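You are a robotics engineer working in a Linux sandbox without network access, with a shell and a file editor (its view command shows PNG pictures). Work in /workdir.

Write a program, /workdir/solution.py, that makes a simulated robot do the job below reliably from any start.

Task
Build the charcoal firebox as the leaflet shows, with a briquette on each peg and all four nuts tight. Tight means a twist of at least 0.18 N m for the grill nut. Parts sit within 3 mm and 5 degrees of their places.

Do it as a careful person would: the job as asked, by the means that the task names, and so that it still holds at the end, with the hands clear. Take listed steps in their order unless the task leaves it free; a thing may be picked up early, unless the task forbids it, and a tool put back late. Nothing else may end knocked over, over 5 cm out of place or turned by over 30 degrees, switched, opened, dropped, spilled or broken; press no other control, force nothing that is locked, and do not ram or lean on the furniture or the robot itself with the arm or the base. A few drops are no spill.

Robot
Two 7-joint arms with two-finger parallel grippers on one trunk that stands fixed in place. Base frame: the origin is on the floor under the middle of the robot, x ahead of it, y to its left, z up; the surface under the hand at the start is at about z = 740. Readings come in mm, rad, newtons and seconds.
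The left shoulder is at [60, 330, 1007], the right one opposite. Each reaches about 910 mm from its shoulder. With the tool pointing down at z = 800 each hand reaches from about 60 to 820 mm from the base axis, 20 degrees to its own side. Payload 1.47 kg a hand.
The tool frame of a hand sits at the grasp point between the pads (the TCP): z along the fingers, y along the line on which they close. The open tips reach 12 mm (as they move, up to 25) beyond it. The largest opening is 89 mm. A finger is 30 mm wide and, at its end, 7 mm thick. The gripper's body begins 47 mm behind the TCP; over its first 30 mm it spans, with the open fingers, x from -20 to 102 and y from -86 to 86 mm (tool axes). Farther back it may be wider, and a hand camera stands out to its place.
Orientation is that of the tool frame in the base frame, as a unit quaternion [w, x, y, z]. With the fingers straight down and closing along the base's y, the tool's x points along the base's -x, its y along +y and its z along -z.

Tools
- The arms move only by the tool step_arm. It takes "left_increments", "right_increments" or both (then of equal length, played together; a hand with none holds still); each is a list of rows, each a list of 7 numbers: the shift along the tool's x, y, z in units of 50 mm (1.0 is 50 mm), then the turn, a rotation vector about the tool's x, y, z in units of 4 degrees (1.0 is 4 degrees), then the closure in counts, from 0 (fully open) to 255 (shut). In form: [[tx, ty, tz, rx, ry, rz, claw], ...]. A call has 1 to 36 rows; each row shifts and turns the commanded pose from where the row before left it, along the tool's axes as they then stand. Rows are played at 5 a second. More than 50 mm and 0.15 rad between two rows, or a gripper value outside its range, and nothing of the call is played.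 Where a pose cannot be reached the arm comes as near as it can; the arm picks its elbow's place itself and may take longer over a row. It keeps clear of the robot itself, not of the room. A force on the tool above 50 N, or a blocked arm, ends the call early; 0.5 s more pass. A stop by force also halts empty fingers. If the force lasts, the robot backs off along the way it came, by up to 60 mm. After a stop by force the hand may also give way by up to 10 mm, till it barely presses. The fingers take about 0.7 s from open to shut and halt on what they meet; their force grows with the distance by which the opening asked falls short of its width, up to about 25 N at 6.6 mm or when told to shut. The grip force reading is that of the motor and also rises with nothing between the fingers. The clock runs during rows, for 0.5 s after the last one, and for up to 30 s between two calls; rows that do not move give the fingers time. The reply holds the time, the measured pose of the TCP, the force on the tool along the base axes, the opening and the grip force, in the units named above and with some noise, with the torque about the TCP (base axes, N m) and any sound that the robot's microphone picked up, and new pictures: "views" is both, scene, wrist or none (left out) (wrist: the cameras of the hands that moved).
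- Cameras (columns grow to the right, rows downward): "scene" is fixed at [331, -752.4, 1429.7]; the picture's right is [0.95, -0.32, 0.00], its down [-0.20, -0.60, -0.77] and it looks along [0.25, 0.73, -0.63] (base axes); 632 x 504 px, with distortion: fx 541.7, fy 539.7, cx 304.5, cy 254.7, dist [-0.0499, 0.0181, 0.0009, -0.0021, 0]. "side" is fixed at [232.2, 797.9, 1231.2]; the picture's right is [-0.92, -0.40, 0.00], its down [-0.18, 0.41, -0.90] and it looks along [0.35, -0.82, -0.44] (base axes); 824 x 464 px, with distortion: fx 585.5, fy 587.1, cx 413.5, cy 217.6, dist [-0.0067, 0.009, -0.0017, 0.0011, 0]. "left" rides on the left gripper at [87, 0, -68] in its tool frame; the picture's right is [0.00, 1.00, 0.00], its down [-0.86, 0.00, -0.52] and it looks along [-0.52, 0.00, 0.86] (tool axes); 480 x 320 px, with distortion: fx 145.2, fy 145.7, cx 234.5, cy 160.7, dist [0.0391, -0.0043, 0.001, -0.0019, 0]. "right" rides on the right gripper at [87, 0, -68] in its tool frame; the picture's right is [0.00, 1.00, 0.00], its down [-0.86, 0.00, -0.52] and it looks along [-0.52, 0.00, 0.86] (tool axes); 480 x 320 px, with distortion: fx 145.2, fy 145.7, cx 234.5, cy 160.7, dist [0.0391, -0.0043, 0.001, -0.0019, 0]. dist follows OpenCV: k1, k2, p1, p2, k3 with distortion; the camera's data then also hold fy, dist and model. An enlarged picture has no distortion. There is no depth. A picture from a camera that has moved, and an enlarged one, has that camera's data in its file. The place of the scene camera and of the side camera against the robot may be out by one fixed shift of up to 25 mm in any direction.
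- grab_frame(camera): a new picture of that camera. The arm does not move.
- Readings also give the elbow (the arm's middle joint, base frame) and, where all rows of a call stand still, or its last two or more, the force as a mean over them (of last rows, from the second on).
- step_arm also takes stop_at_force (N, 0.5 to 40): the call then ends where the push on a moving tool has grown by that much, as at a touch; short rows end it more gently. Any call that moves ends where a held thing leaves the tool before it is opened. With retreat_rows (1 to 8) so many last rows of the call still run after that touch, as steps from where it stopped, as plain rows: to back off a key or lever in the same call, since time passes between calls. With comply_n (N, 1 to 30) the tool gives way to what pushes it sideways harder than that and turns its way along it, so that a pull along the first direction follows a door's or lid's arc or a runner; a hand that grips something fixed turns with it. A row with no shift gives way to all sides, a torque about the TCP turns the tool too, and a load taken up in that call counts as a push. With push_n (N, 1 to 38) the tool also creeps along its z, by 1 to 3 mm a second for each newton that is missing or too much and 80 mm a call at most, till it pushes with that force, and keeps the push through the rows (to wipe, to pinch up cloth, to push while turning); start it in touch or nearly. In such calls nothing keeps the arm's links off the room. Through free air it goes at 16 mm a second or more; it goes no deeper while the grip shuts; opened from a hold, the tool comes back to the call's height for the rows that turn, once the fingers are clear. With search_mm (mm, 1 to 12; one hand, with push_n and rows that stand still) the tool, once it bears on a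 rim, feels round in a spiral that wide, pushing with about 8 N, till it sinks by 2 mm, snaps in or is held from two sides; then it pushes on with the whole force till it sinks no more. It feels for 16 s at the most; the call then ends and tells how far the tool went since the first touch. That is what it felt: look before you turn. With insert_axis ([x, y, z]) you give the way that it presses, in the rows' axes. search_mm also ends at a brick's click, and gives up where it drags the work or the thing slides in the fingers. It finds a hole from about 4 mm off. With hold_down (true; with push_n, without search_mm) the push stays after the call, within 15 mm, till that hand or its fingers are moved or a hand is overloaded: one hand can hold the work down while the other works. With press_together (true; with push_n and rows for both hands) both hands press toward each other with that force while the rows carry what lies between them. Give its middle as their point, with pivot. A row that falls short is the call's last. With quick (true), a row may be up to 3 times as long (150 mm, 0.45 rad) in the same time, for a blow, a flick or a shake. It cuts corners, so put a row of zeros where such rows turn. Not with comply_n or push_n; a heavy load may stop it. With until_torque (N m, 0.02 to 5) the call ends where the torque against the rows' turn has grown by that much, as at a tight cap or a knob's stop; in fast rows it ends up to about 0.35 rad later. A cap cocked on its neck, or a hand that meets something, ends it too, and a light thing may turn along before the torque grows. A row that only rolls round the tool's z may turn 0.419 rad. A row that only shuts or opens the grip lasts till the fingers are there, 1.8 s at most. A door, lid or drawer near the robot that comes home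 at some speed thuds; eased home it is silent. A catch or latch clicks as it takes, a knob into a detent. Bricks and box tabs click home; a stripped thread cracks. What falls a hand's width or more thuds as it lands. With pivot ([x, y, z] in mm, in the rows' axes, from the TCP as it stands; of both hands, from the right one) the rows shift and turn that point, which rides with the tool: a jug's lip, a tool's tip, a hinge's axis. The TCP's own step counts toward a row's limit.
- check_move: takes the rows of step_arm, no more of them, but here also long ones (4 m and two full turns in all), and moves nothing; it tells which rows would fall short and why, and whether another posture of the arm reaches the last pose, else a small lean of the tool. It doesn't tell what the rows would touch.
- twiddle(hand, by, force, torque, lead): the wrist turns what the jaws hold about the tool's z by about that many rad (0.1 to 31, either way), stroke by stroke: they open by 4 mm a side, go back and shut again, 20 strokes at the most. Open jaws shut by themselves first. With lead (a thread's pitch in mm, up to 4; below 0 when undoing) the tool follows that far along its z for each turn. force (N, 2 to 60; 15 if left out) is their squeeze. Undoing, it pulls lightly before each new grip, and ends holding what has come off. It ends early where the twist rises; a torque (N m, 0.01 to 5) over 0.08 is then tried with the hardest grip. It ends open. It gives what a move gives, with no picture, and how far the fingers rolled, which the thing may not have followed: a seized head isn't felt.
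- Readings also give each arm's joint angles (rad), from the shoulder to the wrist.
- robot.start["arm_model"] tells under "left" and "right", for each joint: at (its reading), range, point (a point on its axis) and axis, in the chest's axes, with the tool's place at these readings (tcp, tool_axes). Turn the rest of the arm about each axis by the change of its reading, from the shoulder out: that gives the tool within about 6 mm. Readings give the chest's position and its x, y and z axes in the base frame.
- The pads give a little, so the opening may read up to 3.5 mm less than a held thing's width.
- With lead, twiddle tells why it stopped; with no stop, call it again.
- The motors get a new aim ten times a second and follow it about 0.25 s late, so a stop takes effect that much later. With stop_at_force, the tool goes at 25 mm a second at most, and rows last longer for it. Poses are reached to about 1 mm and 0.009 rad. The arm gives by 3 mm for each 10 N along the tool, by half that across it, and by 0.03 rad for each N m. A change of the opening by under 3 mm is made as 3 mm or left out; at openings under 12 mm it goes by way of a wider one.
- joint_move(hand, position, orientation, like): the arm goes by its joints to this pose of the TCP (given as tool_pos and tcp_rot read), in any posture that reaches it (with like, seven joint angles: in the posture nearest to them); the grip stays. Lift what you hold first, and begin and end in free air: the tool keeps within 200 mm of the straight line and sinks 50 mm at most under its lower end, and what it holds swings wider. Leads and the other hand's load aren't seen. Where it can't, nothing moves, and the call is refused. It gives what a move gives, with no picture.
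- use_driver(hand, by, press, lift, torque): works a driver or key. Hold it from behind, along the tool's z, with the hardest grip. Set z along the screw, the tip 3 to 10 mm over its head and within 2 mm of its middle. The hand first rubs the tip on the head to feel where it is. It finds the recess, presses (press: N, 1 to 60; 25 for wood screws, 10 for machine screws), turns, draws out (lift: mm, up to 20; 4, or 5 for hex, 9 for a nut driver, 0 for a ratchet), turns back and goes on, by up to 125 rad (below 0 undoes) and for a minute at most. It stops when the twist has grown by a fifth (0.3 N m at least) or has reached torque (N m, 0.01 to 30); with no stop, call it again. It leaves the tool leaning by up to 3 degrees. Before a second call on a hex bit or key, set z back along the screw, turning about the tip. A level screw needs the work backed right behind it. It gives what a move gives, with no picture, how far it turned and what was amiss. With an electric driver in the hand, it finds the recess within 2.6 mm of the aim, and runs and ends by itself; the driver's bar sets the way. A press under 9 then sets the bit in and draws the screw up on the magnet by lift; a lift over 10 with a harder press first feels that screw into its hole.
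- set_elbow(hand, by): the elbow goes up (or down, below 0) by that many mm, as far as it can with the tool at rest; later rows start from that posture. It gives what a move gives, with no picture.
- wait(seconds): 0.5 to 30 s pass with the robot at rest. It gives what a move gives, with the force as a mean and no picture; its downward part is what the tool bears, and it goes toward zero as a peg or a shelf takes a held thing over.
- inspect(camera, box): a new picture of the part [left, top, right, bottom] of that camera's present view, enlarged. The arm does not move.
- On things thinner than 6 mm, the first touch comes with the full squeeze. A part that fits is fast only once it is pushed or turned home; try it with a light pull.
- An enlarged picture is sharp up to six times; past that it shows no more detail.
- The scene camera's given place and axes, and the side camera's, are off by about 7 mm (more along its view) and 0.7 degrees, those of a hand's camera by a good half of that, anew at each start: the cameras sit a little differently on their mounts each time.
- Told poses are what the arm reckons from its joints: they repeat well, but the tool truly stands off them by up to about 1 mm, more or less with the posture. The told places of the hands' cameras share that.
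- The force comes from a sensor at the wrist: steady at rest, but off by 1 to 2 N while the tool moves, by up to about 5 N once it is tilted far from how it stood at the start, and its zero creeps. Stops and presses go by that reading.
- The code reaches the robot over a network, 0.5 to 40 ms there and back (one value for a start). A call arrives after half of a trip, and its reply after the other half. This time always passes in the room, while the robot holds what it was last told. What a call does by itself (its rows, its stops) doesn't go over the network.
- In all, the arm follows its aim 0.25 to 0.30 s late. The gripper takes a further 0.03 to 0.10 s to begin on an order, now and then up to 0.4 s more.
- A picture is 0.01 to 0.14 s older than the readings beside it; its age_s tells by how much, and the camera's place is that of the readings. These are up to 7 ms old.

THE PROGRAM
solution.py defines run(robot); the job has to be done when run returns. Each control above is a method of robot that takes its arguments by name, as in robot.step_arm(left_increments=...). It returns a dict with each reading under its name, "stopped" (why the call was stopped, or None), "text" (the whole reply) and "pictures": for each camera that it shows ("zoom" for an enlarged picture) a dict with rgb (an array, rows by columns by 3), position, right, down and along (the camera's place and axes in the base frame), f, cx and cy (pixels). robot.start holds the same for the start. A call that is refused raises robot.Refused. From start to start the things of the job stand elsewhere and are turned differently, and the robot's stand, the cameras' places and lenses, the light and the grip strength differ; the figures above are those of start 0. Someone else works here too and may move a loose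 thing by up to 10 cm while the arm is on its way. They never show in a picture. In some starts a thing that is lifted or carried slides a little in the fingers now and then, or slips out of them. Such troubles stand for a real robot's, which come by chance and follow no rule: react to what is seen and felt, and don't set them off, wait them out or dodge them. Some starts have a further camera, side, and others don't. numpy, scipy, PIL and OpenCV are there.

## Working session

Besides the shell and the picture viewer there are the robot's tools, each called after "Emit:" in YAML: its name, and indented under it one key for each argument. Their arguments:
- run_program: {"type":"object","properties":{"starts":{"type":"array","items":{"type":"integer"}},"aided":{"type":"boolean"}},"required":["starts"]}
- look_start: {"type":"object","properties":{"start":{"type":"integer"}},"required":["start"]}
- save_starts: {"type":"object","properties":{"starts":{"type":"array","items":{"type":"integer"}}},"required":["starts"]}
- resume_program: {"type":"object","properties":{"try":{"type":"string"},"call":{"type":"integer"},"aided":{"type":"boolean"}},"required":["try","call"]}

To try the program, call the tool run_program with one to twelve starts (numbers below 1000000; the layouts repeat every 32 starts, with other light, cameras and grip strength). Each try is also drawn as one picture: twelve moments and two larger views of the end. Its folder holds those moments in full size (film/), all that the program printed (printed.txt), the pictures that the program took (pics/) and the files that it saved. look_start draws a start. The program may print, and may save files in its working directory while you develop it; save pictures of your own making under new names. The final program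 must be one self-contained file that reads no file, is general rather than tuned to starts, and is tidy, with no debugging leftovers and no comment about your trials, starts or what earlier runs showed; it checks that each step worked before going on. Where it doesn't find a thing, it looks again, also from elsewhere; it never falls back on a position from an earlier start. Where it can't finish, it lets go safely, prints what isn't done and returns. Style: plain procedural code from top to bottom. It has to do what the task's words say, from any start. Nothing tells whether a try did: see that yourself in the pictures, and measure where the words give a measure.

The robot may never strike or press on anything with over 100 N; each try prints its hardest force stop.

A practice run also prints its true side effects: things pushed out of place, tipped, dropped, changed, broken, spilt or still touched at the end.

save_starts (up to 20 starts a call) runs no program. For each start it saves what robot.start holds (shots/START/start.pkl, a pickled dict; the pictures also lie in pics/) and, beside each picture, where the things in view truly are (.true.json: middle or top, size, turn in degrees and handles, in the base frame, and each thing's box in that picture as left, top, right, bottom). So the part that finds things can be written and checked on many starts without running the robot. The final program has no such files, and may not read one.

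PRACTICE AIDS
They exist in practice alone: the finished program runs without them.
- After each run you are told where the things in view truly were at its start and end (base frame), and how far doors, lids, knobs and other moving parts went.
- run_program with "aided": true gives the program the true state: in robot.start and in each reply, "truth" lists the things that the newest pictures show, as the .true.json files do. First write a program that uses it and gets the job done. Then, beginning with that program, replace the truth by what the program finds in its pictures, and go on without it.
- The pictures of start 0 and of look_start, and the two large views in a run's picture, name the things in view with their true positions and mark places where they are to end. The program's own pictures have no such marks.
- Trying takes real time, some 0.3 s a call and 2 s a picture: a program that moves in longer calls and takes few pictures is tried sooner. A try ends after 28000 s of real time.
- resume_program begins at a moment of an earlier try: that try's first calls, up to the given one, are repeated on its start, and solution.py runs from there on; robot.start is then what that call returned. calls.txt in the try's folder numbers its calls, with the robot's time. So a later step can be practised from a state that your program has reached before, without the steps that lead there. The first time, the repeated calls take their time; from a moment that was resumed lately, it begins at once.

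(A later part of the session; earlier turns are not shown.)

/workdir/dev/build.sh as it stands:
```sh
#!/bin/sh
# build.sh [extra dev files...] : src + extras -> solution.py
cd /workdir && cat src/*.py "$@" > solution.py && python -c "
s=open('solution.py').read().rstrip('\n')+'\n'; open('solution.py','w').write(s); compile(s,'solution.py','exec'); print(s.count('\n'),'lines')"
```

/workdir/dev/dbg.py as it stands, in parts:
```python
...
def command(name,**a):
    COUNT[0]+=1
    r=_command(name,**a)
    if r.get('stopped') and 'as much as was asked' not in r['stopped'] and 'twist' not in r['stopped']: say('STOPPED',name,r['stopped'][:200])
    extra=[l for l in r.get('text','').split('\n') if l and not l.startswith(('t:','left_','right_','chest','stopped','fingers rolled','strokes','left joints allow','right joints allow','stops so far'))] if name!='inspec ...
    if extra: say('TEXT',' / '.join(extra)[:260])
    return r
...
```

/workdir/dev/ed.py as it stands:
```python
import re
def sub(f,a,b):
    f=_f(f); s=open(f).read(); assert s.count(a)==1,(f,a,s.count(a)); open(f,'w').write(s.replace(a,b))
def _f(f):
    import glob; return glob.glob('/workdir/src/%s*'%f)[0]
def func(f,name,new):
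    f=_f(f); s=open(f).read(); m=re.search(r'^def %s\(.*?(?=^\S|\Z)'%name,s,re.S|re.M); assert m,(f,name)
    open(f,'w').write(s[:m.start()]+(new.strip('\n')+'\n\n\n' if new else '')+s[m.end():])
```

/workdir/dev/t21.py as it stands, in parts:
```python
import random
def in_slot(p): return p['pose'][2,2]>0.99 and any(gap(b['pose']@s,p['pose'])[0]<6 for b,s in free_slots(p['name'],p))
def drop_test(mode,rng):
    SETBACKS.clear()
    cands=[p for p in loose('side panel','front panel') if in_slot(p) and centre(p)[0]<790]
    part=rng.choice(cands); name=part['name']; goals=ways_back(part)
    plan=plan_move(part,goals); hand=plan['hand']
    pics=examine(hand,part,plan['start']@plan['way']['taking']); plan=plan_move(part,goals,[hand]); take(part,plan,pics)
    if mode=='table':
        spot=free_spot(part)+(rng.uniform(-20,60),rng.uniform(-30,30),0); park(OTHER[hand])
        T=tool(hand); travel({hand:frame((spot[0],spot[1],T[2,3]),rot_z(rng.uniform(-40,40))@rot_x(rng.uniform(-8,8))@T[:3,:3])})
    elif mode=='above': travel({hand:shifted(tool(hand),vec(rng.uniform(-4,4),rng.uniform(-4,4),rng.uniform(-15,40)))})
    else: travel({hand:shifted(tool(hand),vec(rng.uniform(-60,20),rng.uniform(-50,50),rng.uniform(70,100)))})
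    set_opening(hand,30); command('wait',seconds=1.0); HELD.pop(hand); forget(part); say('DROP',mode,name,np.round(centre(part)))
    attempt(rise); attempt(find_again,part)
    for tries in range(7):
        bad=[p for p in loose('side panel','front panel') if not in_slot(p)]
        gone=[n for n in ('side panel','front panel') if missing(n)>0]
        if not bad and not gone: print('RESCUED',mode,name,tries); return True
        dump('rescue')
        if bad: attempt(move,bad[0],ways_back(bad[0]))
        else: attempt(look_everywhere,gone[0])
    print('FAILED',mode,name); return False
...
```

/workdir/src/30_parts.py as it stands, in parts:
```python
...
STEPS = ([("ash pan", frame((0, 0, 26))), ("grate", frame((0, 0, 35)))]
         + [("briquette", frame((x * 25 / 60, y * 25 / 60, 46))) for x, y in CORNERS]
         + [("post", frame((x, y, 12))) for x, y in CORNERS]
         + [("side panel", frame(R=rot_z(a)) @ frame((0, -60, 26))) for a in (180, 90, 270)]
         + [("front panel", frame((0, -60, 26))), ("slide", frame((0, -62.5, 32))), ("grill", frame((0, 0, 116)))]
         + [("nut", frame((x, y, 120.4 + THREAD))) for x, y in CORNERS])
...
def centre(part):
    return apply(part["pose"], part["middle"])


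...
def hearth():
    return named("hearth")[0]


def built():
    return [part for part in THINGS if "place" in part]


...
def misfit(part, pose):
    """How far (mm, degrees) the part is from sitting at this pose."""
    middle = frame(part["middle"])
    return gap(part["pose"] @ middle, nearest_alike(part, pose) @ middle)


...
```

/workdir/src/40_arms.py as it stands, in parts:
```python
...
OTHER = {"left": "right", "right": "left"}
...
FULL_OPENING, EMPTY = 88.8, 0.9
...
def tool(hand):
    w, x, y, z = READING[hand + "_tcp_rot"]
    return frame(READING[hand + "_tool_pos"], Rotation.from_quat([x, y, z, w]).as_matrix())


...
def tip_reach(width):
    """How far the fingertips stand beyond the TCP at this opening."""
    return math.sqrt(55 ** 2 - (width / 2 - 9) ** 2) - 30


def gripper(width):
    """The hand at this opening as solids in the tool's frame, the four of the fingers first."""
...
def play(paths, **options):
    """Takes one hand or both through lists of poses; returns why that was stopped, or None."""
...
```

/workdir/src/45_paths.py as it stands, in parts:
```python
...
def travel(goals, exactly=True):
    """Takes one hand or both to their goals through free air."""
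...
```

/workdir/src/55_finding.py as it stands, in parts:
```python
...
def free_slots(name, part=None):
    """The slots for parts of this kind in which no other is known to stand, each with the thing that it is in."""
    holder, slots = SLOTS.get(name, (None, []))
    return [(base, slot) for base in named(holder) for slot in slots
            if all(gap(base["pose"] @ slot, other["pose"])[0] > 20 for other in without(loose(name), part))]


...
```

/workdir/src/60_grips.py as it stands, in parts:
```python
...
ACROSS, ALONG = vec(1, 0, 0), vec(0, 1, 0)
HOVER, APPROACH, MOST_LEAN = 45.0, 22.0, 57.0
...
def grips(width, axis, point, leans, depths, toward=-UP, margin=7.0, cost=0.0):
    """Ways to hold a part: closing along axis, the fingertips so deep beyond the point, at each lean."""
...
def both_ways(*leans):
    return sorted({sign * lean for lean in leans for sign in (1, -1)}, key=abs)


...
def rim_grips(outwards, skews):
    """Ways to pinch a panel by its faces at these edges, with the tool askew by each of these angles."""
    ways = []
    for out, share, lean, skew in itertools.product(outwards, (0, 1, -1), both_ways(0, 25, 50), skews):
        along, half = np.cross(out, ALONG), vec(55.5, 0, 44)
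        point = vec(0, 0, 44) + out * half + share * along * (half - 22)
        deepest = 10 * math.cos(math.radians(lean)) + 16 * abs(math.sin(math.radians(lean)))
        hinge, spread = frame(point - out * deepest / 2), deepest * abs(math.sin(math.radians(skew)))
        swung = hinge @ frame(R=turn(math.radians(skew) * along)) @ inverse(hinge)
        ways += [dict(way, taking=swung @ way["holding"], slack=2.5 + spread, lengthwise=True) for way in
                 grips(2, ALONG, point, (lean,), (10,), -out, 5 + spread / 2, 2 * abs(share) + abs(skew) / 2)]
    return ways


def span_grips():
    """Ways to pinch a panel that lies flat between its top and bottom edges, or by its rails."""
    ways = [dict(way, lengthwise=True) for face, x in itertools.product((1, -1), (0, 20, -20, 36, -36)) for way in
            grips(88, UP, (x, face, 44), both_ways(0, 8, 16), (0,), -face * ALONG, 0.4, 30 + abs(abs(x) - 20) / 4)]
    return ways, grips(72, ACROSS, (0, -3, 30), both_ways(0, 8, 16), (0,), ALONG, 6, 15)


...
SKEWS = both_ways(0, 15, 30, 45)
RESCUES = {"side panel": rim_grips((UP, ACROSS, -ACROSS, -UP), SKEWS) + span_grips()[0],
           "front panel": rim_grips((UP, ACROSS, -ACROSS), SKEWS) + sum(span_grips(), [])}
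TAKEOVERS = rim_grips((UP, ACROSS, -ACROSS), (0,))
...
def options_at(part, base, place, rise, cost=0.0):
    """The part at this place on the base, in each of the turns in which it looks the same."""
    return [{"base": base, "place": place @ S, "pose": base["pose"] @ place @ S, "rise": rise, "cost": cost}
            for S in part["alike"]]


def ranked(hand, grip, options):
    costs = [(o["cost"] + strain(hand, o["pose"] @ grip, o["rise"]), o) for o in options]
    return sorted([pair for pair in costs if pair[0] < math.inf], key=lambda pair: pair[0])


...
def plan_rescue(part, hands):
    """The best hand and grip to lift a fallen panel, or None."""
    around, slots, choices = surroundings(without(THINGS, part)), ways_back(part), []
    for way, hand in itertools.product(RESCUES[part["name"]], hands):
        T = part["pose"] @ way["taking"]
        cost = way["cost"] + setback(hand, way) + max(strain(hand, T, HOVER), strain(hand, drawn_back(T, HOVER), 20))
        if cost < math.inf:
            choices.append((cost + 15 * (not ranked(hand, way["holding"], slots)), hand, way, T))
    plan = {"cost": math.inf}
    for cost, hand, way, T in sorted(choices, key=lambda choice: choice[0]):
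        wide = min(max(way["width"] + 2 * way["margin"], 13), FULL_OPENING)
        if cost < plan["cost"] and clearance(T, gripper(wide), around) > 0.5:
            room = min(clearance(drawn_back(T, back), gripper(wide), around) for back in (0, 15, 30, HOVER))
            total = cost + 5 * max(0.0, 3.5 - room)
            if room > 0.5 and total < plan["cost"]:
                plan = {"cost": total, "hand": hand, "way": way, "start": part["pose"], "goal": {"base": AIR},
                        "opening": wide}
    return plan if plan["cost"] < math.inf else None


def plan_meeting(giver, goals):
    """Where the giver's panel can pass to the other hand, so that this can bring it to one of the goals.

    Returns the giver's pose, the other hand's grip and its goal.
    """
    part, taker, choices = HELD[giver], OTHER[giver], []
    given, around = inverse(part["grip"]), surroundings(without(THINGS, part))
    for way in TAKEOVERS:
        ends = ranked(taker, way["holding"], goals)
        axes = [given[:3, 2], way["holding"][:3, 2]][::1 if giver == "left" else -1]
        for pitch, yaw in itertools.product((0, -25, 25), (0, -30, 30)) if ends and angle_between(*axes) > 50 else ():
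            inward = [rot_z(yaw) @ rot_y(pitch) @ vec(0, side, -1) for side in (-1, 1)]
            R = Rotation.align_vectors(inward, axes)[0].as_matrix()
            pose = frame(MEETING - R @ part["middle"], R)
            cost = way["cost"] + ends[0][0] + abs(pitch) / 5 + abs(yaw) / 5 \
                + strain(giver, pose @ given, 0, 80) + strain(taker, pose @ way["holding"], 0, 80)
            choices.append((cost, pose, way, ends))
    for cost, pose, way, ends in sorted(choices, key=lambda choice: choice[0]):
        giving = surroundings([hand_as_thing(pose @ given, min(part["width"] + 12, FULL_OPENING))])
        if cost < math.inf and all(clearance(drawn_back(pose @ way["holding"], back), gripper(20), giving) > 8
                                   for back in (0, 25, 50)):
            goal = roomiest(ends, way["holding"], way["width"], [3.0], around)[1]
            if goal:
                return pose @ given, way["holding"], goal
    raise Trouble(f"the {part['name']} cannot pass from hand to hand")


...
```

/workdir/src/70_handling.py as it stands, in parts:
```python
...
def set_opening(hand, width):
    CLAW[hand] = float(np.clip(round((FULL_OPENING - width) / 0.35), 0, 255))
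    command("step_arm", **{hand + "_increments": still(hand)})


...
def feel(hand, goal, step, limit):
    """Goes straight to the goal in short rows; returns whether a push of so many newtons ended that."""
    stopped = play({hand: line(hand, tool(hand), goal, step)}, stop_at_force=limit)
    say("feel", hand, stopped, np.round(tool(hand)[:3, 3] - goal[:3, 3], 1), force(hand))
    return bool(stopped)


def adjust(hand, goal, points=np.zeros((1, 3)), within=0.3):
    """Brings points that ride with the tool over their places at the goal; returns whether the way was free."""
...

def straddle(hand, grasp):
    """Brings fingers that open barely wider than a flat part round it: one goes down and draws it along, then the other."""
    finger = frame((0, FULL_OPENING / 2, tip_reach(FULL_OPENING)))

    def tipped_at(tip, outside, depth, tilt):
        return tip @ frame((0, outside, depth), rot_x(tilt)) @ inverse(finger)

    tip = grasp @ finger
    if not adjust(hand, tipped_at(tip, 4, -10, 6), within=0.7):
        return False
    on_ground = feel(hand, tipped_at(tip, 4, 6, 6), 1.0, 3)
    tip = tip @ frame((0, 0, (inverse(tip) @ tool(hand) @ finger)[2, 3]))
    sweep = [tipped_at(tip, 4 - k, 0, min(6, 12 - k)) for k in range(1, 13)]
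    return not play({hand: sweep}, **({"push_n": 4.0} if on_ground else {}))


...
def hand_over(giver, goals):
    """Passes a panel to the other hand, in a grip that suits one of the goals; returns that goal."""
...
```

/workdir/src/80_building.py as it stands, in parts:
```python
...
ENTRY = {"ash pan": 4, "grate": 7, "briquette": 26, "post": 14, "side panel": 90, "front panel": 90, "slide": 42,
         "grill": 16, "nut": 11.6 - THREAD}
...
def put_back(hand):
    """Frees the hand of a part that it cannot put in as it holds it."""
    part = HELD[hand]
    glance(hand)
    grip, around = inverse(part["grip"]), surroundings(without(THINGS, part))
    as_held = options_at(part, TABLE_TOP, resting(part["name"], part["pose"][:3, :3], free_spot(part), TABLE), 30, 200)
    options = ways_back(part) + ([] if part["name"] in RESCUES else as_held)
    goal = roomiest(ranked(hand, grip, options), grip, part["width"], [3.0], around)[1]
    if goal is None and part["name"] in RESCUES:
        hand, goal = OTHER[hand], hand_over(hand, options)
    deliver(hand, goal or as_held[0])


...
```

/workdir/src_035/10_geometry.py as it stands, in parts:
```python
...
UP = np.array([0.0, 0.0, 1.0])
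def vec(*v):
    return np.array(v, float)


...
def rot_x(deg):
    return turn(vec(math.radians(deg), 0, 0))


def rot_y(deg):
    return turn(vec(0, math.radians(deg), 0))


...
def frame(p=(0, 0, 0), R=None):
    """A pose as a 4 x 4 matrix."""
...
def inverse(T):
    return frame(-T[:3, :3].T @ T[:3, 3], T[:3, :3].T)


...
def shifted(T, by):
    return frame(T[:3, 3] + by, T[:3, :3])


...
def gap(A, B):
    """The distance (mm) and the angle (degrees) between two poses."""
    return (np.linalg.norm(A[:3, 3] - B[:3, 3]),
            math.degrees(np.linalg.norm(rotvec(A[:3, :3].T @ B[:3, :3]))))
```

View /workdir/pics/a.png

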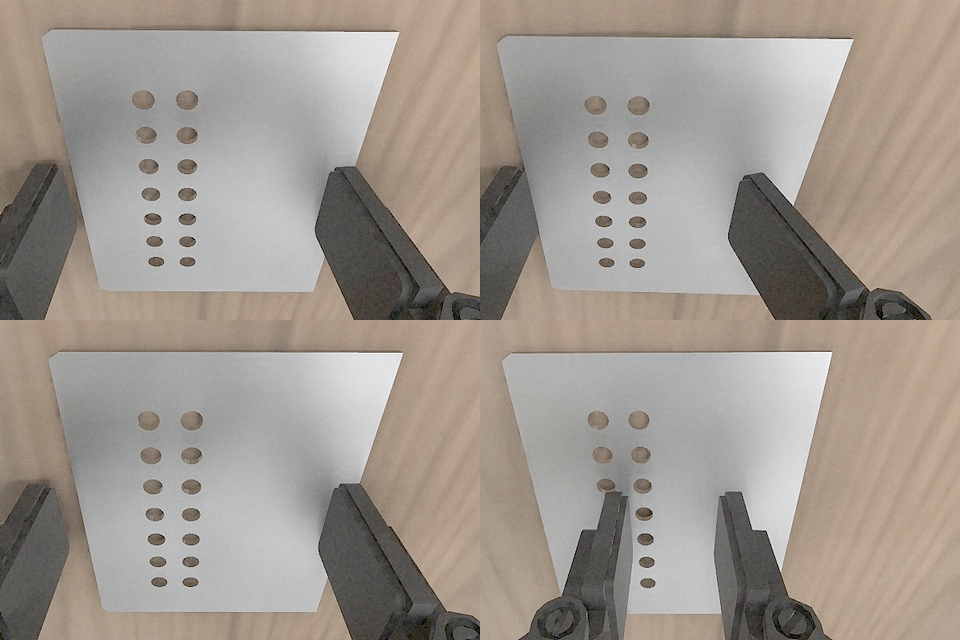

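```bash
cd /workdir; cat > /tmp/p4.py <<'E'
import sys; sys.path.insert(0,'dev')
from ed import *
func('60','span_grips','''
def span_grips():
    """Ways to pinch a panel that lies level but raised, between its top and bottom edges."""
    return [dict(way, lengthwise=True) for face, x in itertools.product((1, -1), (0, 10, -10, 20, -20)) for way in
            grips(88, UP, (x, face, 44), both_ways(0, 8, 16), (5.5,), -face * ALONG, 0.4, 30 + abs(abs(x) - 10) / 4)]
''')
sub('60','''SKEWS) + span_grips()[0],
           "front panel": rim_grips((UP, ACROSS, -ACROSS), SKEWS) + sum(span_grips(), [])}''','''SKEWS) + span_grips(),
           "front panel": rim_grips((UP, ACROSS, -ACROSS), SKEWS) + span_grips()
           + grips(72, ACROSS, (0, -3, 30), both_ways(0, 8, 16), (1,), ALONG, 6, 15)}''')
sub('60','''itertools.product(outwards, (0, 1, -1), both_ways(0, 25, 50), skews):''','''itertools.product(outwards, (0, 1, -1), both_ways(0, 25, 50), skews):''')
sub('60','along * (half - 22)','along * (half - 25)')
sub('60','gripper(20), giving) > 8','gripper(20), giving) > 6')
func('70','straddle','''
def straddle(hand, grasp):
    """Brings fingers that open barely wider than a flat part round it: first one, which nudges it along, then both."""
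    finger = frame((0, FULL_OPENING / 2, tip_reach(FULL_OPENING)))
    poses = [grasp @ finger @ frame((0, outside, -above), rot_x(tilt)) @ inverse(finger)
             for outside, above, tilt in ((3, 15, 6), (3, 0, 6), (-2, 0, 6), (-6, 0, 0))]
    return adjust(hand, poses[0], within=0.7) and not any(feel(hand, pose, 1.0, 7) for pose in poses[1:])
''')
sub('80','''        hand, goal = OTHER[hand], hand_over(hand, options)
''','''        seats = [options_at(part, hearth(), place, ENTRY[name] + APPROACH, 20)
                 for name, place in STEPS[len(built()):][:1] if name == part["name"]]
        hand, goal = OTHER[hand], hand_over(hand, sum(seats, options))
''')
sub('60','''cost + 15 * (not ranked(hand, way["holding"], slots))''','''cost + 20 * (not ranked(hand, way["holding"], slots))''')
s=open('dev/t21.py').read()
s=s.replace("def in_slot(p): return p['pose'][2,2]>0.99 and any(gap(b['pose']@s,p['pose'])[0]<6 for b,s in free_slots(p['name'],p))","def in_slot(p): return p['pose'][2,2]>0.99 and any(misfit(p,b['pose']@s)[0]<6 for b,s in free_slots(p['name'],p))")
s=s.replace("    part=rng.choice(cands);","    part=min(cands,key=lambda p:centre(p)[0]+rng.uniform(0,120));")
s=s.replace("""    else: travel({hand:shifted(tool(hand),vec(rng.uniform(-60,20),rng.uniform(-50,50),rng.uniform(70,100)))})""","""    else: travel({hand:shifted(tool(hand),vec(rng.uniform(-40,10),rng.uniform(-30,40),rng.uniform(60,90)))})""")
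s=s.replace("""    set_opening(hand,30); command('wait',seconds=1.0);""","""    T=tool(hand); play({hand:[frame(T[:3,3],rot_y(rng.uniform(-7,7))@rot_x(rng.uniform(-7,7))@T[:3,:3])]})
    set_opening(hand,30); command('wait',seconds=1.0);""")
open('dev/t21.py','w').write(s)
E
python /tmp/p4.py; echo "RESUME,LAST=None,99; MODES=['above','near','above']" > dev/cfg.py && dev/build.sh dev/dbg.py dev/cfg.py dev/t21.py
```

```text
2436 lines
```

Emit:
run_program:
  starts: [96,97,98,99,100,101]

```text
start 96: the program ran to its end; ended at 372 s after 201 calls; force stops 0; side effects: none; picture: runs/041_start96/film.png
truly, at the start (base frame, mm): cast iron hearth middle [638.0, 14.0, 755.0], turned 178.0 degrees; corner post middle [580.0, 155.0, 810.0], turned -90.0 degrees; corner post middle [642.0, 155.0, 810.0], turned -90.0 degrees; corner post middle [704.0, 155.0, 810.0], turned -90.0 degrees; corner post middle [766.0, 155.0, 810.0], turned -90.0 degrees; side panel middle [672.0, 305.0, 792.0], turned -90.0 degrees; side panel middle [720.0, 305.0, 792.0], turned -90.0 degrees; side panel middle [767.0, 305.0, 792.0], turned -90.0 degrees; front panel middle [621.0, 305.0, 792.0], turned -90.0 degrees; draft slide middle [417.0, 290.0, 744.0], turned 28.0 degrees; ash pan middle [501.0, -136.0, 756.0], turned -84.0 degrees; fire grate middle [539.0, -289.0, 766.0], turned -94.0 degrees; hex briquette middle [483.0, -385.0, 768.0], turned 53.0 degrees; hex briquette middle [590.0, -388.0, 768.0], turned -94.0 degrees; hex briquette middle [735.0, -402.0, 768.0], turned 142.0 degrees; hex briquette middle [629.0, -326.0, 768.0], turned 108.0 degrees
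truly, at the end (base frame, mm): cast iron hearth middle [638.0, 14.0, 755.0], turned 178.0 degrees; corner post middle [580.0, 155.0, 810.0], turned -90.0 degrees; corner post middle [642.0, 155.0, 810.0], turned -90.0 degrees; corner post middle [704.0, 155.0, 810.0], turned -90.0 degrees; corner post middle [766.0, 155.0, 810.0], turned -90.0 degrees; side panel middle [675.0, 305.0, 792.0], turned -90.0 degrees; side panel middle [720.0, 305.0, 792.0], turned -90.0 degrees; side panel middle [768.0, 305.0, 792.0], turned -90.0 degrees; front panel middle [629.0, 307.0, 792.0], turned 90.0 degrees; draft slide middle [417.0, 290.0, 744.0], turned 28.0 degrees; ash pan middle [501.0, -136.0, 756.0], turned -84.0 degrees; fire grate middle [539.0, -289.0, 766.0], turned -94.0 degrees; hex briquette middle [483.0, -385.0, 768.0], turned 53.0 degrees; hex briquette middle [590.0, -388.0, 768.0], turned -94.0 degrees; hex briquette middle [735.0, -402.0, 768.0], turned 142.0 degrees; hex briquette middle [629.0, -326.0, 768.0], turned 108.0 degrees
RESCUED above front panel 0
Trying again, as the front panel cannot pass from hand to hand.
Trying again, as the front panel cannot pass from hand to hand.
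Trying again, as the front panel cannot pass from hand to hand.
Trying again, as the front panel cannot pass from hand to hand.
Looking again, as the front panel is not where it was.
Trying again, as no hand gets at the front panel.
Trying again, as no hand gets at the front panel.
Trying again, as the front panel cannot pass from hand to hand.
Trying again, as the front panel cannot pass from hand to hand.
Trying again, as the front panel cannot pass from hand to hand.
Trying again, as the front panel cannot pass from hand to hand.
Looking again, as the front panel is not where it was.
FAILED near front panel

start 97: the program ran to its end; ended at 300 s after 188 calls; force stops 0; side effects: none; picture: runs/041_start97/film.png
truly, at the start (base frame, mm): cast iron hearth middle [592.0, 101.0, 755.0], turned -100.0 degrees; corner post middle [580.0, 255.0, 810.0], turned -90.0 degrees; corner post middle [642.0, 255.0, 810.0], turned -90.0 degrees; corner post middle [704.0, 255.0, 810.0], turned -90.0 degrees; corner post middle [766.0, 255.0, 810.0], turned -90.0 degrees; side panel middle [672.0, 405.0, 792.0], turned -90.0 degrees; side panel middle [720.0, 405.0, 792.0], turned -90.0 degrees; side panel middle [768.0, 405.0, 792.0], turned -90.0 degrees; front panel middle [621.0, 405.0, 792.0], turned -90.0 degrees; draft slide middle [505.0, 329.0, 752.0], turned 28.0 degrees; ash pan middle [521.0, -54.0, 756.0], turned -90.0 degrees; fire grate middle [521.0, -175.0, 766.0], turned -90.0 degrees; hex briquette middle [555.0, -327.0, 760.0], turned 151.0 degrees; hex briquette middle [714.0, -326.0, 760.0], turned 37.0 degrees; hex briquette middle [783.0, -186.0, 764.0], turned -7.0 degrees; hex briquette middle [803.0, -302.0, 760.0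], turned 116.0 degrees
truly, at the end (base frame, mm): cast iron hearth middle [592.0, 101.0, 755.0], turned -100.0 degrees; corner post middle [580.0, 255.0, 810.0], turned -90.0 degrees; corner post middle [642.0, 255.0, 810.0], turned -90.0 degrees; corner post middle [704.0, 255.0, 810.0], turned -90.0 degrees; corner post middle [766.0, 255.0, 810.0], turned -90.0 degrees; side panel middle [671.0, 405.0, 792.0], turned -90.0 degrees; side panel middle [719.0, 405.0, 792.0], turned -90.0 degrees; side panel middle [767.0, 405.0, 792.0], turned -90.0 degrees; front panel middle [580.0, 407.0, 767.0], turned -90.0 degrees; draft slide middle [504.0, 327.0, 752.0], turned 28.0 degrees; ash pan middle [521.0, -54.0, 756.0], turned -90.0 degrees; fire grate middle [521.0, -175.0, 766.0], turned -90.0 degrees; hex briquette middle [555.0, -327.0, 760.0], turned 151.0 degrees; hex briquette middle [714.0, -326.0, 760.0], turned 37.0 degrees; hex briquette middle [783.0, -186.0, 764.0], turned -7.0 degrees; hex briquette middle [803.0, -302.0, 760.0], turned 116.0 degrees
RESCUED above front panel 1
RESCUED near front panel 1
RESCUED above front panel 0

start 98: the program ran to its end; ended at 738 s after 491 calls; force stops 0; side effects: none; picture: runs/041_start98/film.png
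truly, at the start (base frame, mm): cast iron hearth middle [646.0, 56.0, 755.0], turned 93.0 degrees; corner post middle [582.0, 211.0, 810.0], turned -88.0 degrees; corner post middle [644.0, 213.0, 810.0], turned -88.0 degrees; corner post middle [706.0, 215.0, 810.0], turned -88.0 degrees; corner post middle [768.0, 217.0, 810.0], turned -88.0 degrees; side panel middle [669.0, 364.0, 792.0], turned -88.0 degrees; side panel middle [717.0, 366.0, 792.0], turned -88.0 degrees; side panel middle [765.0, 367.0, 792.0], turned -88.0 degrees; front panel middle [618.0, 362.0, 792.0], turned -88.0 degrees; draft slide middle [604.0, 473.0, 747.0], turned -147.0 degrees; ash pan middle [476.0, -81.0, 756.0], turned -39.0 degrees; fire grate middle [532.0, -224.0, 766.0], turned -88.0 degrees; hex briquette middle [610.0, -315.0, 768.0], turned 24.0 degrees; hex briquette middle [649.0, -243.0, 768.0], turned 81.0 degrees; hex briquette middle [529.0, -303.0, 768.0], turned -97.0 degrees; hex briquette middle [765.0, -296.0, 768.0], turned -177.0 degrees
truly, at the end (base frame, mm): cast iron hearth middle [646.0, 56.0, 755.0], turned 93.0 degrees; corner post middle [584.0, 212.0, 810.0], turned -88.0 degrees; corner post middle [646.0, 214.0, 810.0], turned -88.0 degrees; corner post middle [708.0, 216.0, 810.0], turned -88.0 degrees; corner post middle [770.0, 217.0, 810.0], turned -88.0 degrees; side panel middle [674.0, 365.0, 792.0], turned -88.0 degrees; side panel middle [720.0, 366.0, 792.0], turned -88.0 degrees; side panel middle [768.0, 367.0, 792.0], turned -88.0 degrees; front panel middle [622.0, 363.0, 792.0], turned -88.0 degrees; draft slide middle [616.0, 476.0, 747.0], turned -144.0 degrees; ash pan middle [476.0, -81.0, 756.0], turned -39.0 degrees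; fire grate middle [532.0, -224.0, 766.0], turned -88.0 degrees; hex briquette middle [610.0, -315.0, 768.0], turned 24.0 degrees; hex briquette middle [649.0, -243.0, 768.0], turned 81.0 degrees; hex briquette middle [529.0, -303.0, 768.0], turned -97.0 degrees; hex briquette middle [765.0, -296.0, 768.0], turned -177.0 degrees
RESCUED above front panel 1
Trying again, as the front panel cannot pass from hand to hand.
Trying again, as the front panel cannot pass from hand to hand.
Trying again, as the front panel cannot pass from hand to hand.
Trying again, as the front panel cannot pass from hand to hand.
Looking again, as the front panel is not where it was.
Trying again, as the front panel cannot pass from hand to hand.
Trying again, as the front panel cannot pass from hand to hand.
Trying again, as the front panel cannot pass from hand to hand.
Trying again, as the front panel cannot pass from hand to hand.
Looking again, as the front panel is not where it was.
Trying again, as the fingers missed the front panel.
RESCUED near front panel 6
Trying again, as the left hand fell short of its goal.
Trying again, as the left hand fell short of its goal.
Trying again, as the left hand fell short of its goal.
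Trying again, as the left hand fell short of its goal.
RESCUED above front panel 2

start 99: the program ran to its end; ended at 244 s after 133 calls; force stops 0; side effects: none; picture: runs/041_start99/film.png
truly, at the start (base frame, mm): cast iron hearth middle [626.0, 120.0, 755.0], turned -83.0 degrees; corner post middle [580.0, 255.0, 810.0], turned -90.0 degrees; corner post middle [642.0, 255.0, 810.0], turned -90.0 degrees; corner post middle [704.0, 255.0, 810.0], turned -90.0 degrees; corner post middle [766.0, 255.0, 810.0], turned -90.0 degrees; side panel middle [671.0, 405.0, 792.0], turned -90.0 degrees; side panel middle [719.0, 405.0, 792.0], turned -90.0 degrees; side panel middle [767.0, 405.0, 792.0], turned -90.0 degrees; front panel middle [621.0, 405.0, 792.0], turned -90.0 degrees; draft slide middle [540.0, 350.0, 752.0], turned -65.0 degrees; ash pan middle [520.0, -41.0, 756.0], turned 173.0 degrees; fire grate middle [476.0, -178.0, 763.0], turned 150.0 degrees; hex briquette middle [576.0, -200.0, 768.0], turned 89.0 degrees; hex briquette middle [653.0, -238.0, 768.0], turned 34.0 degrees; hex briquette middle [699.0, -310.0, 764.0], turned 178.0 degrees; hex briquette middle [735.0, -211.0, 768.0], turned -67.0 degrees
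truly, at the end (base frame, mm): cast iron hearth middle [626.0, 120.0, 755.0], turned -83.0 degrees; corner post middle [580.0, 255.0, 810.0], turned -90.0 degrees; corner post middle [642.0, 255.0, 810.0], turned -90.0 degrees; corner post middle [704.0, 255.0, 810.0], turned -90.0 degrees; corner post middle [766.0, 255.0, 810.0], turned -90.0 degrees; side panel middle [672.0, 405.0, 792.0], turned -90.0 degrees; side panel middle [720.0, 405.0, 792.0], turned -90.0 degrees; side panel middle [768.0, 405.0, 792.0], turned -90.0 degrees; front panel middle [629.0, 404.0, 792.0], turned -90.0 degrees; draft slide middle [528.0, 348.0, 752.0], turned -73.0 degrees; ash pan middle [520.0, -41.0, 756.0], turned 173.0 degrees; fire grate middle [476.0, -178.0, 763.0], turned 150.0 degrees; hex briquette middle [576.0, -200.0, 768.0], turned 89.0 degrees; hex briquette middle [653.0, -238.0, 768.0], turned 34.0 degrees; hex briquette middle [699.0, -310.0, 764.0], turned 178.0 degrees; hex briquette middle [735.0, -211.0, 768.0], turned -67.0 degrees
Looking again, as the front panel slipped out of the fingers.
RESCUED above front panel 2
RESCUED near front panel 0
  -6.,   2.],
       [ 36.,  -6.,   2.],
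       [ 36.,  -1.,   2.],
       [-36.,  -1.,   2.],
       [-36.,  -6.,   6.],
       [ 36.,  -6.,   6.],
       [ 36.,  -1.,   6.],
       [-36.,  -1.,   6.]]))]), 'radius': 70.91191719309245, 'colour': 'red', 'alike': (array([[1., 0., 0., 0.],
       [0., 1., 0., 0.],
       [0., 0., 1., 0.],
       [0., 0., 0., 1.]]),), 'support': 0.3376221618490901})

start 100: the program ran to its end; ended at 447 s after 296 calls; force stops 0; side effects: none; picture: runs/041_start100/film.png
truly, at the start (base frame, mm): cast iron hearth middle [594.0, -30.0, 755.0], turned -94.0 degrees; corner post middle [580.0, 105.0, 810.0], turned -90.0 degrees; corner post middle [642.0, 105.0, 810.0], turned -90.0 degrees; corner post middle [704.0, 105.0, 810.0], turned -90.0 degrees; corner post middle [766.0, 105.0, 810.0], turned -90.0 degrees; side panel middle [672.0, 255.0, 792.0], turned -90.0 degrees; side panel middle [720.0, 255.0, 792.0], turned -90.0 degrees; side panel middle [768.0, 255.0, 792.0], turned -90.0 degrees; front panel middle [621.0, 255.0, 792.0], turned -90.0 degrees; draft slide middle [545.0, 206.0, 752.0], turned 79.0 degrees; ash pan middle [483.0, -190.0, 756.0], turned -8.0 degrees; fire grate middle [525.0, -318.0, 766.0], turned -87.0 degrees; hex briquette middle [654.0, -345.0, 768.0], turned -27.0 degrees; hex briquette middle [606.0, -467.0, 756.0], turned 170.0 degrees; hex briquette middle [782.0, -474.0, 760.0], turned 0.0 degrees; hex briquette middle [737.0, -376.0, 768.0], turned -147.0 degrees
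truly, at the end (base frame, mm): cast iron hearth middle [594.0, -30.0, 755.0], turned -94.0 degrees; corner post middle [580.0, 105.0, 810.0], turned -90.0 degrees; corner post middle [642.0, 105.0, 810.0], turned -90.0 degrees; corner post middle [704.0, 105.0, 810.0], turned -90.0 degrees; corner post middle [766.0, 105.0, 810.0], turned -90.0 degrees; side panel middle [677.0, 242.0, 763.0], turned -89.0 degrees; side panel middle [723.0, 255.0, 792.0], turned -90.0 degrees; side panel middle [768.0, 255.0, 792.0], turned -90.0 degrees; front panel middle [620.0, 255.0, 792.0], turned -90.0 degrees; draft slide middle [541.0, 208.0, 756.0], turned 81.0 degrees; ash pan middle [483.0, -190.0, 756.0], turned -8.0 degrees; fire grate middle [525.0, -318.0, 766.0], turned -87.0 degrees; hex briquette middle [654.0, -345.0, 768.0], turned -27.0 degrees; hex briquette middle [606.0, -467.0, 756.0], turned 170.0 degrees; hex briquette middle [782.0, -474.0, 760.0], turned 0.0 degrees; hex briquette middle [737.0, -376.0, 768.0], turned -147.0 degrees
RESCUED above front panel 1
RESCUED near front panel 1
Trying again, as no hand gets at the side panel.
Trying again, as no hand gets at the side panel.
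Trying again, as no hand gets at the side panel.
Trying again, as no hand gets at the side panel.
Trying again, as no hand gets at the side panel.
Trying again, as no hand gets at the side panel.
Trying again, as no hand gets at the side panel.
FAILED above side panel

start 101: the program ran to its end; ended at 463 s after 280 calls; force stops 0; side effects: none; picture: runs/041_start101/film.png
truly, at the start (base frame, mm): cast iron hearth middle [627.0, 71.0, 755.0], turned -86.0 degrees; corner post middle [572.0, 201.0, 810.0], turned -91.0 degrees; corner post middle [634.0, 199.0, 810.0], turned -91.0 degrees; corner post middle [696.0, 198.0, 810.0], turned -91.0 degrees; corner post middle [758.0, 197.0, 810.0], turned -91.0 degrees; side panel middle [667.0, 349.0, 792.0], turned -91.0 degrees; side panel middle [715.0, 348.0, 792.0], turned -91.0 degrees; side panel middle [763.0, 346.0, 792.0], turned -91.0 degrees; front panel middle [617.0, 350.0, 792.0], turned -91.0 degrees; draft slide middle [487.0, 471.0, 744.0], turned -13.0 degrees; ash pan middle [541.0, -94.0, 756.0], turned 34.0 degrees; fire grate middle [549.0, -223.0, 766.0], turned -91.0 degrees; hex briquette middle [527.0, -318.0, 768.0], turned -91.0 degrees; hex briquette middle [657.0, -294.0, 768.0], turned 79.0 degrees; hex briquette middle [706.0, -359.0, 765.0], turned 154.0 degrees; hex briquette middle [756.0, -280.0, 768.0], turned 23.0 degrees
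truly, at the end (base frame, mm): cast iron hearth middle [627.0, 71.0, 755.0], turned -86.0 degrees; corner post middle [572.0, 201.0, 810.0], turned -91.0 degrees; corner post middle [634.0, 200.0, 810.0], turned -91.0 degrees; corner post middle [696.0, 198.0, 810.0], turned -91.0 degrees; corner post middle [758.0, 197.0, 810.0], turned -91.0 degrees; side panel middle [629.0, 368.0, 791.0], turned -91.0 degrees; side panel middle [715.0, 348.0, 792.0], turned -91.0 degrees; side panel middle [763.0, 347.0, 792.0], turned -91.0 degrees; front panel middle [616.0, 348.0, 792.0], turned -91.0 degrees; draft slide middle [487.0, 471.0, 744.0], turned -13.0 degrees; ash pan middle [541.0, -94.0, 756.0], turned 34.0 degrees; fire grate middle [549.0, -223.0, 766.0], turned -91.0 degrees; hex briquette middle [527.0, -318.0, 768.0], turned -91.0 degrees; hex briquette middle [657.0, -294.0, 768.0], turned 79.0 degrees; hex briquette middle [706.0, -359.0, 765.0], turned 154.0 degrees; hex briquette middle [756.0, -280.0, 768.0], turned 23.0 degrees
RESCUED above front panel 1
FAILED near side panel
```

```bash
cd /workdir && ls && wc -l src/*.py && cat dev/go.sh dev/build.sh dev/lg.sh && ls -d */041* 041* runs/* 2>/dev/null | tail -20
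```

```text
dev
pics
runs
shots
solution.py
src
src_030
src_035
src_mid
start0
    14 src/00_head.py
    79 src/10_geometry.py
   121 src/20_shapes.py
   164 src/30_parts.py
   172 src/40_arms.py
   136 src/45_paths.py
   289 src/50_vision.py
   308 src/55_finding.py
   246 src/60_grips.py
   248 src/70_handling.py
   285 src/80_building.py
   263 src/85_survey.py
  2325 total
#!/bin/sh
# go.sh LAST [run call] : build a logged test that stops once LAST parts are in; with run+call it resumes there
cd /workdir; f=None
if [ -n "$2" ]; then d=$(ls -d runs/$2*); f=$(printf "'%s/state_%04d.pkl'" /workdir/$d $3); fi
echo "RESUME,LAST=$f,$1" > dev/cfg.py; dev/build.sh dev/dbg.py dev/cfg.py $EXTRA
#!/bin/sh
# build.sh [extra dev files...] : src + extras -> solution.py
cd /workdir && cat src/*.py "$@" > solution.py && python -c "
s=open('solution.py').read().rstrip('\n')+'\n'; open('solution.py','w').write(s); compile(s,'solution.py','exec'); print(s.count('\n'),'lines')"
#!/bin/sh
# lg.sh RUN_START [from] [to] [exclude]  (RUN_START like 030_start97 or 030*97)
grep -v "adjust\|feel .* None\|refine\|STATE\|THINGS${4:+\\|$4}" /workdir/runs/$1*/log.txt | awk -v a=${2:-0} -v b=${3:-99999} '!($1+0>0) || ($1>=a && $1<=b)' | sed 's/stopped in row.*tool got/STOP/; s/array//g; s/np.float64//g; s/  */ /g' | cut -c1-${W:-190} | head -${N:-60}
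runs/035_start119
runs/036_start113
runs/038_start96
runs/038_start97
runs/038_start98
runs/038_start99
runs/039_start96
runs/040_start96
runs/041_start100
runs/041_start100
runs/041_start101
runs/041_start101
runs/041_start96
runs/041_start96
runs/041_start97
runs/041_start97
runs/041_start98
runs/041_start98
runs/041_start99
runs/041_start99
```

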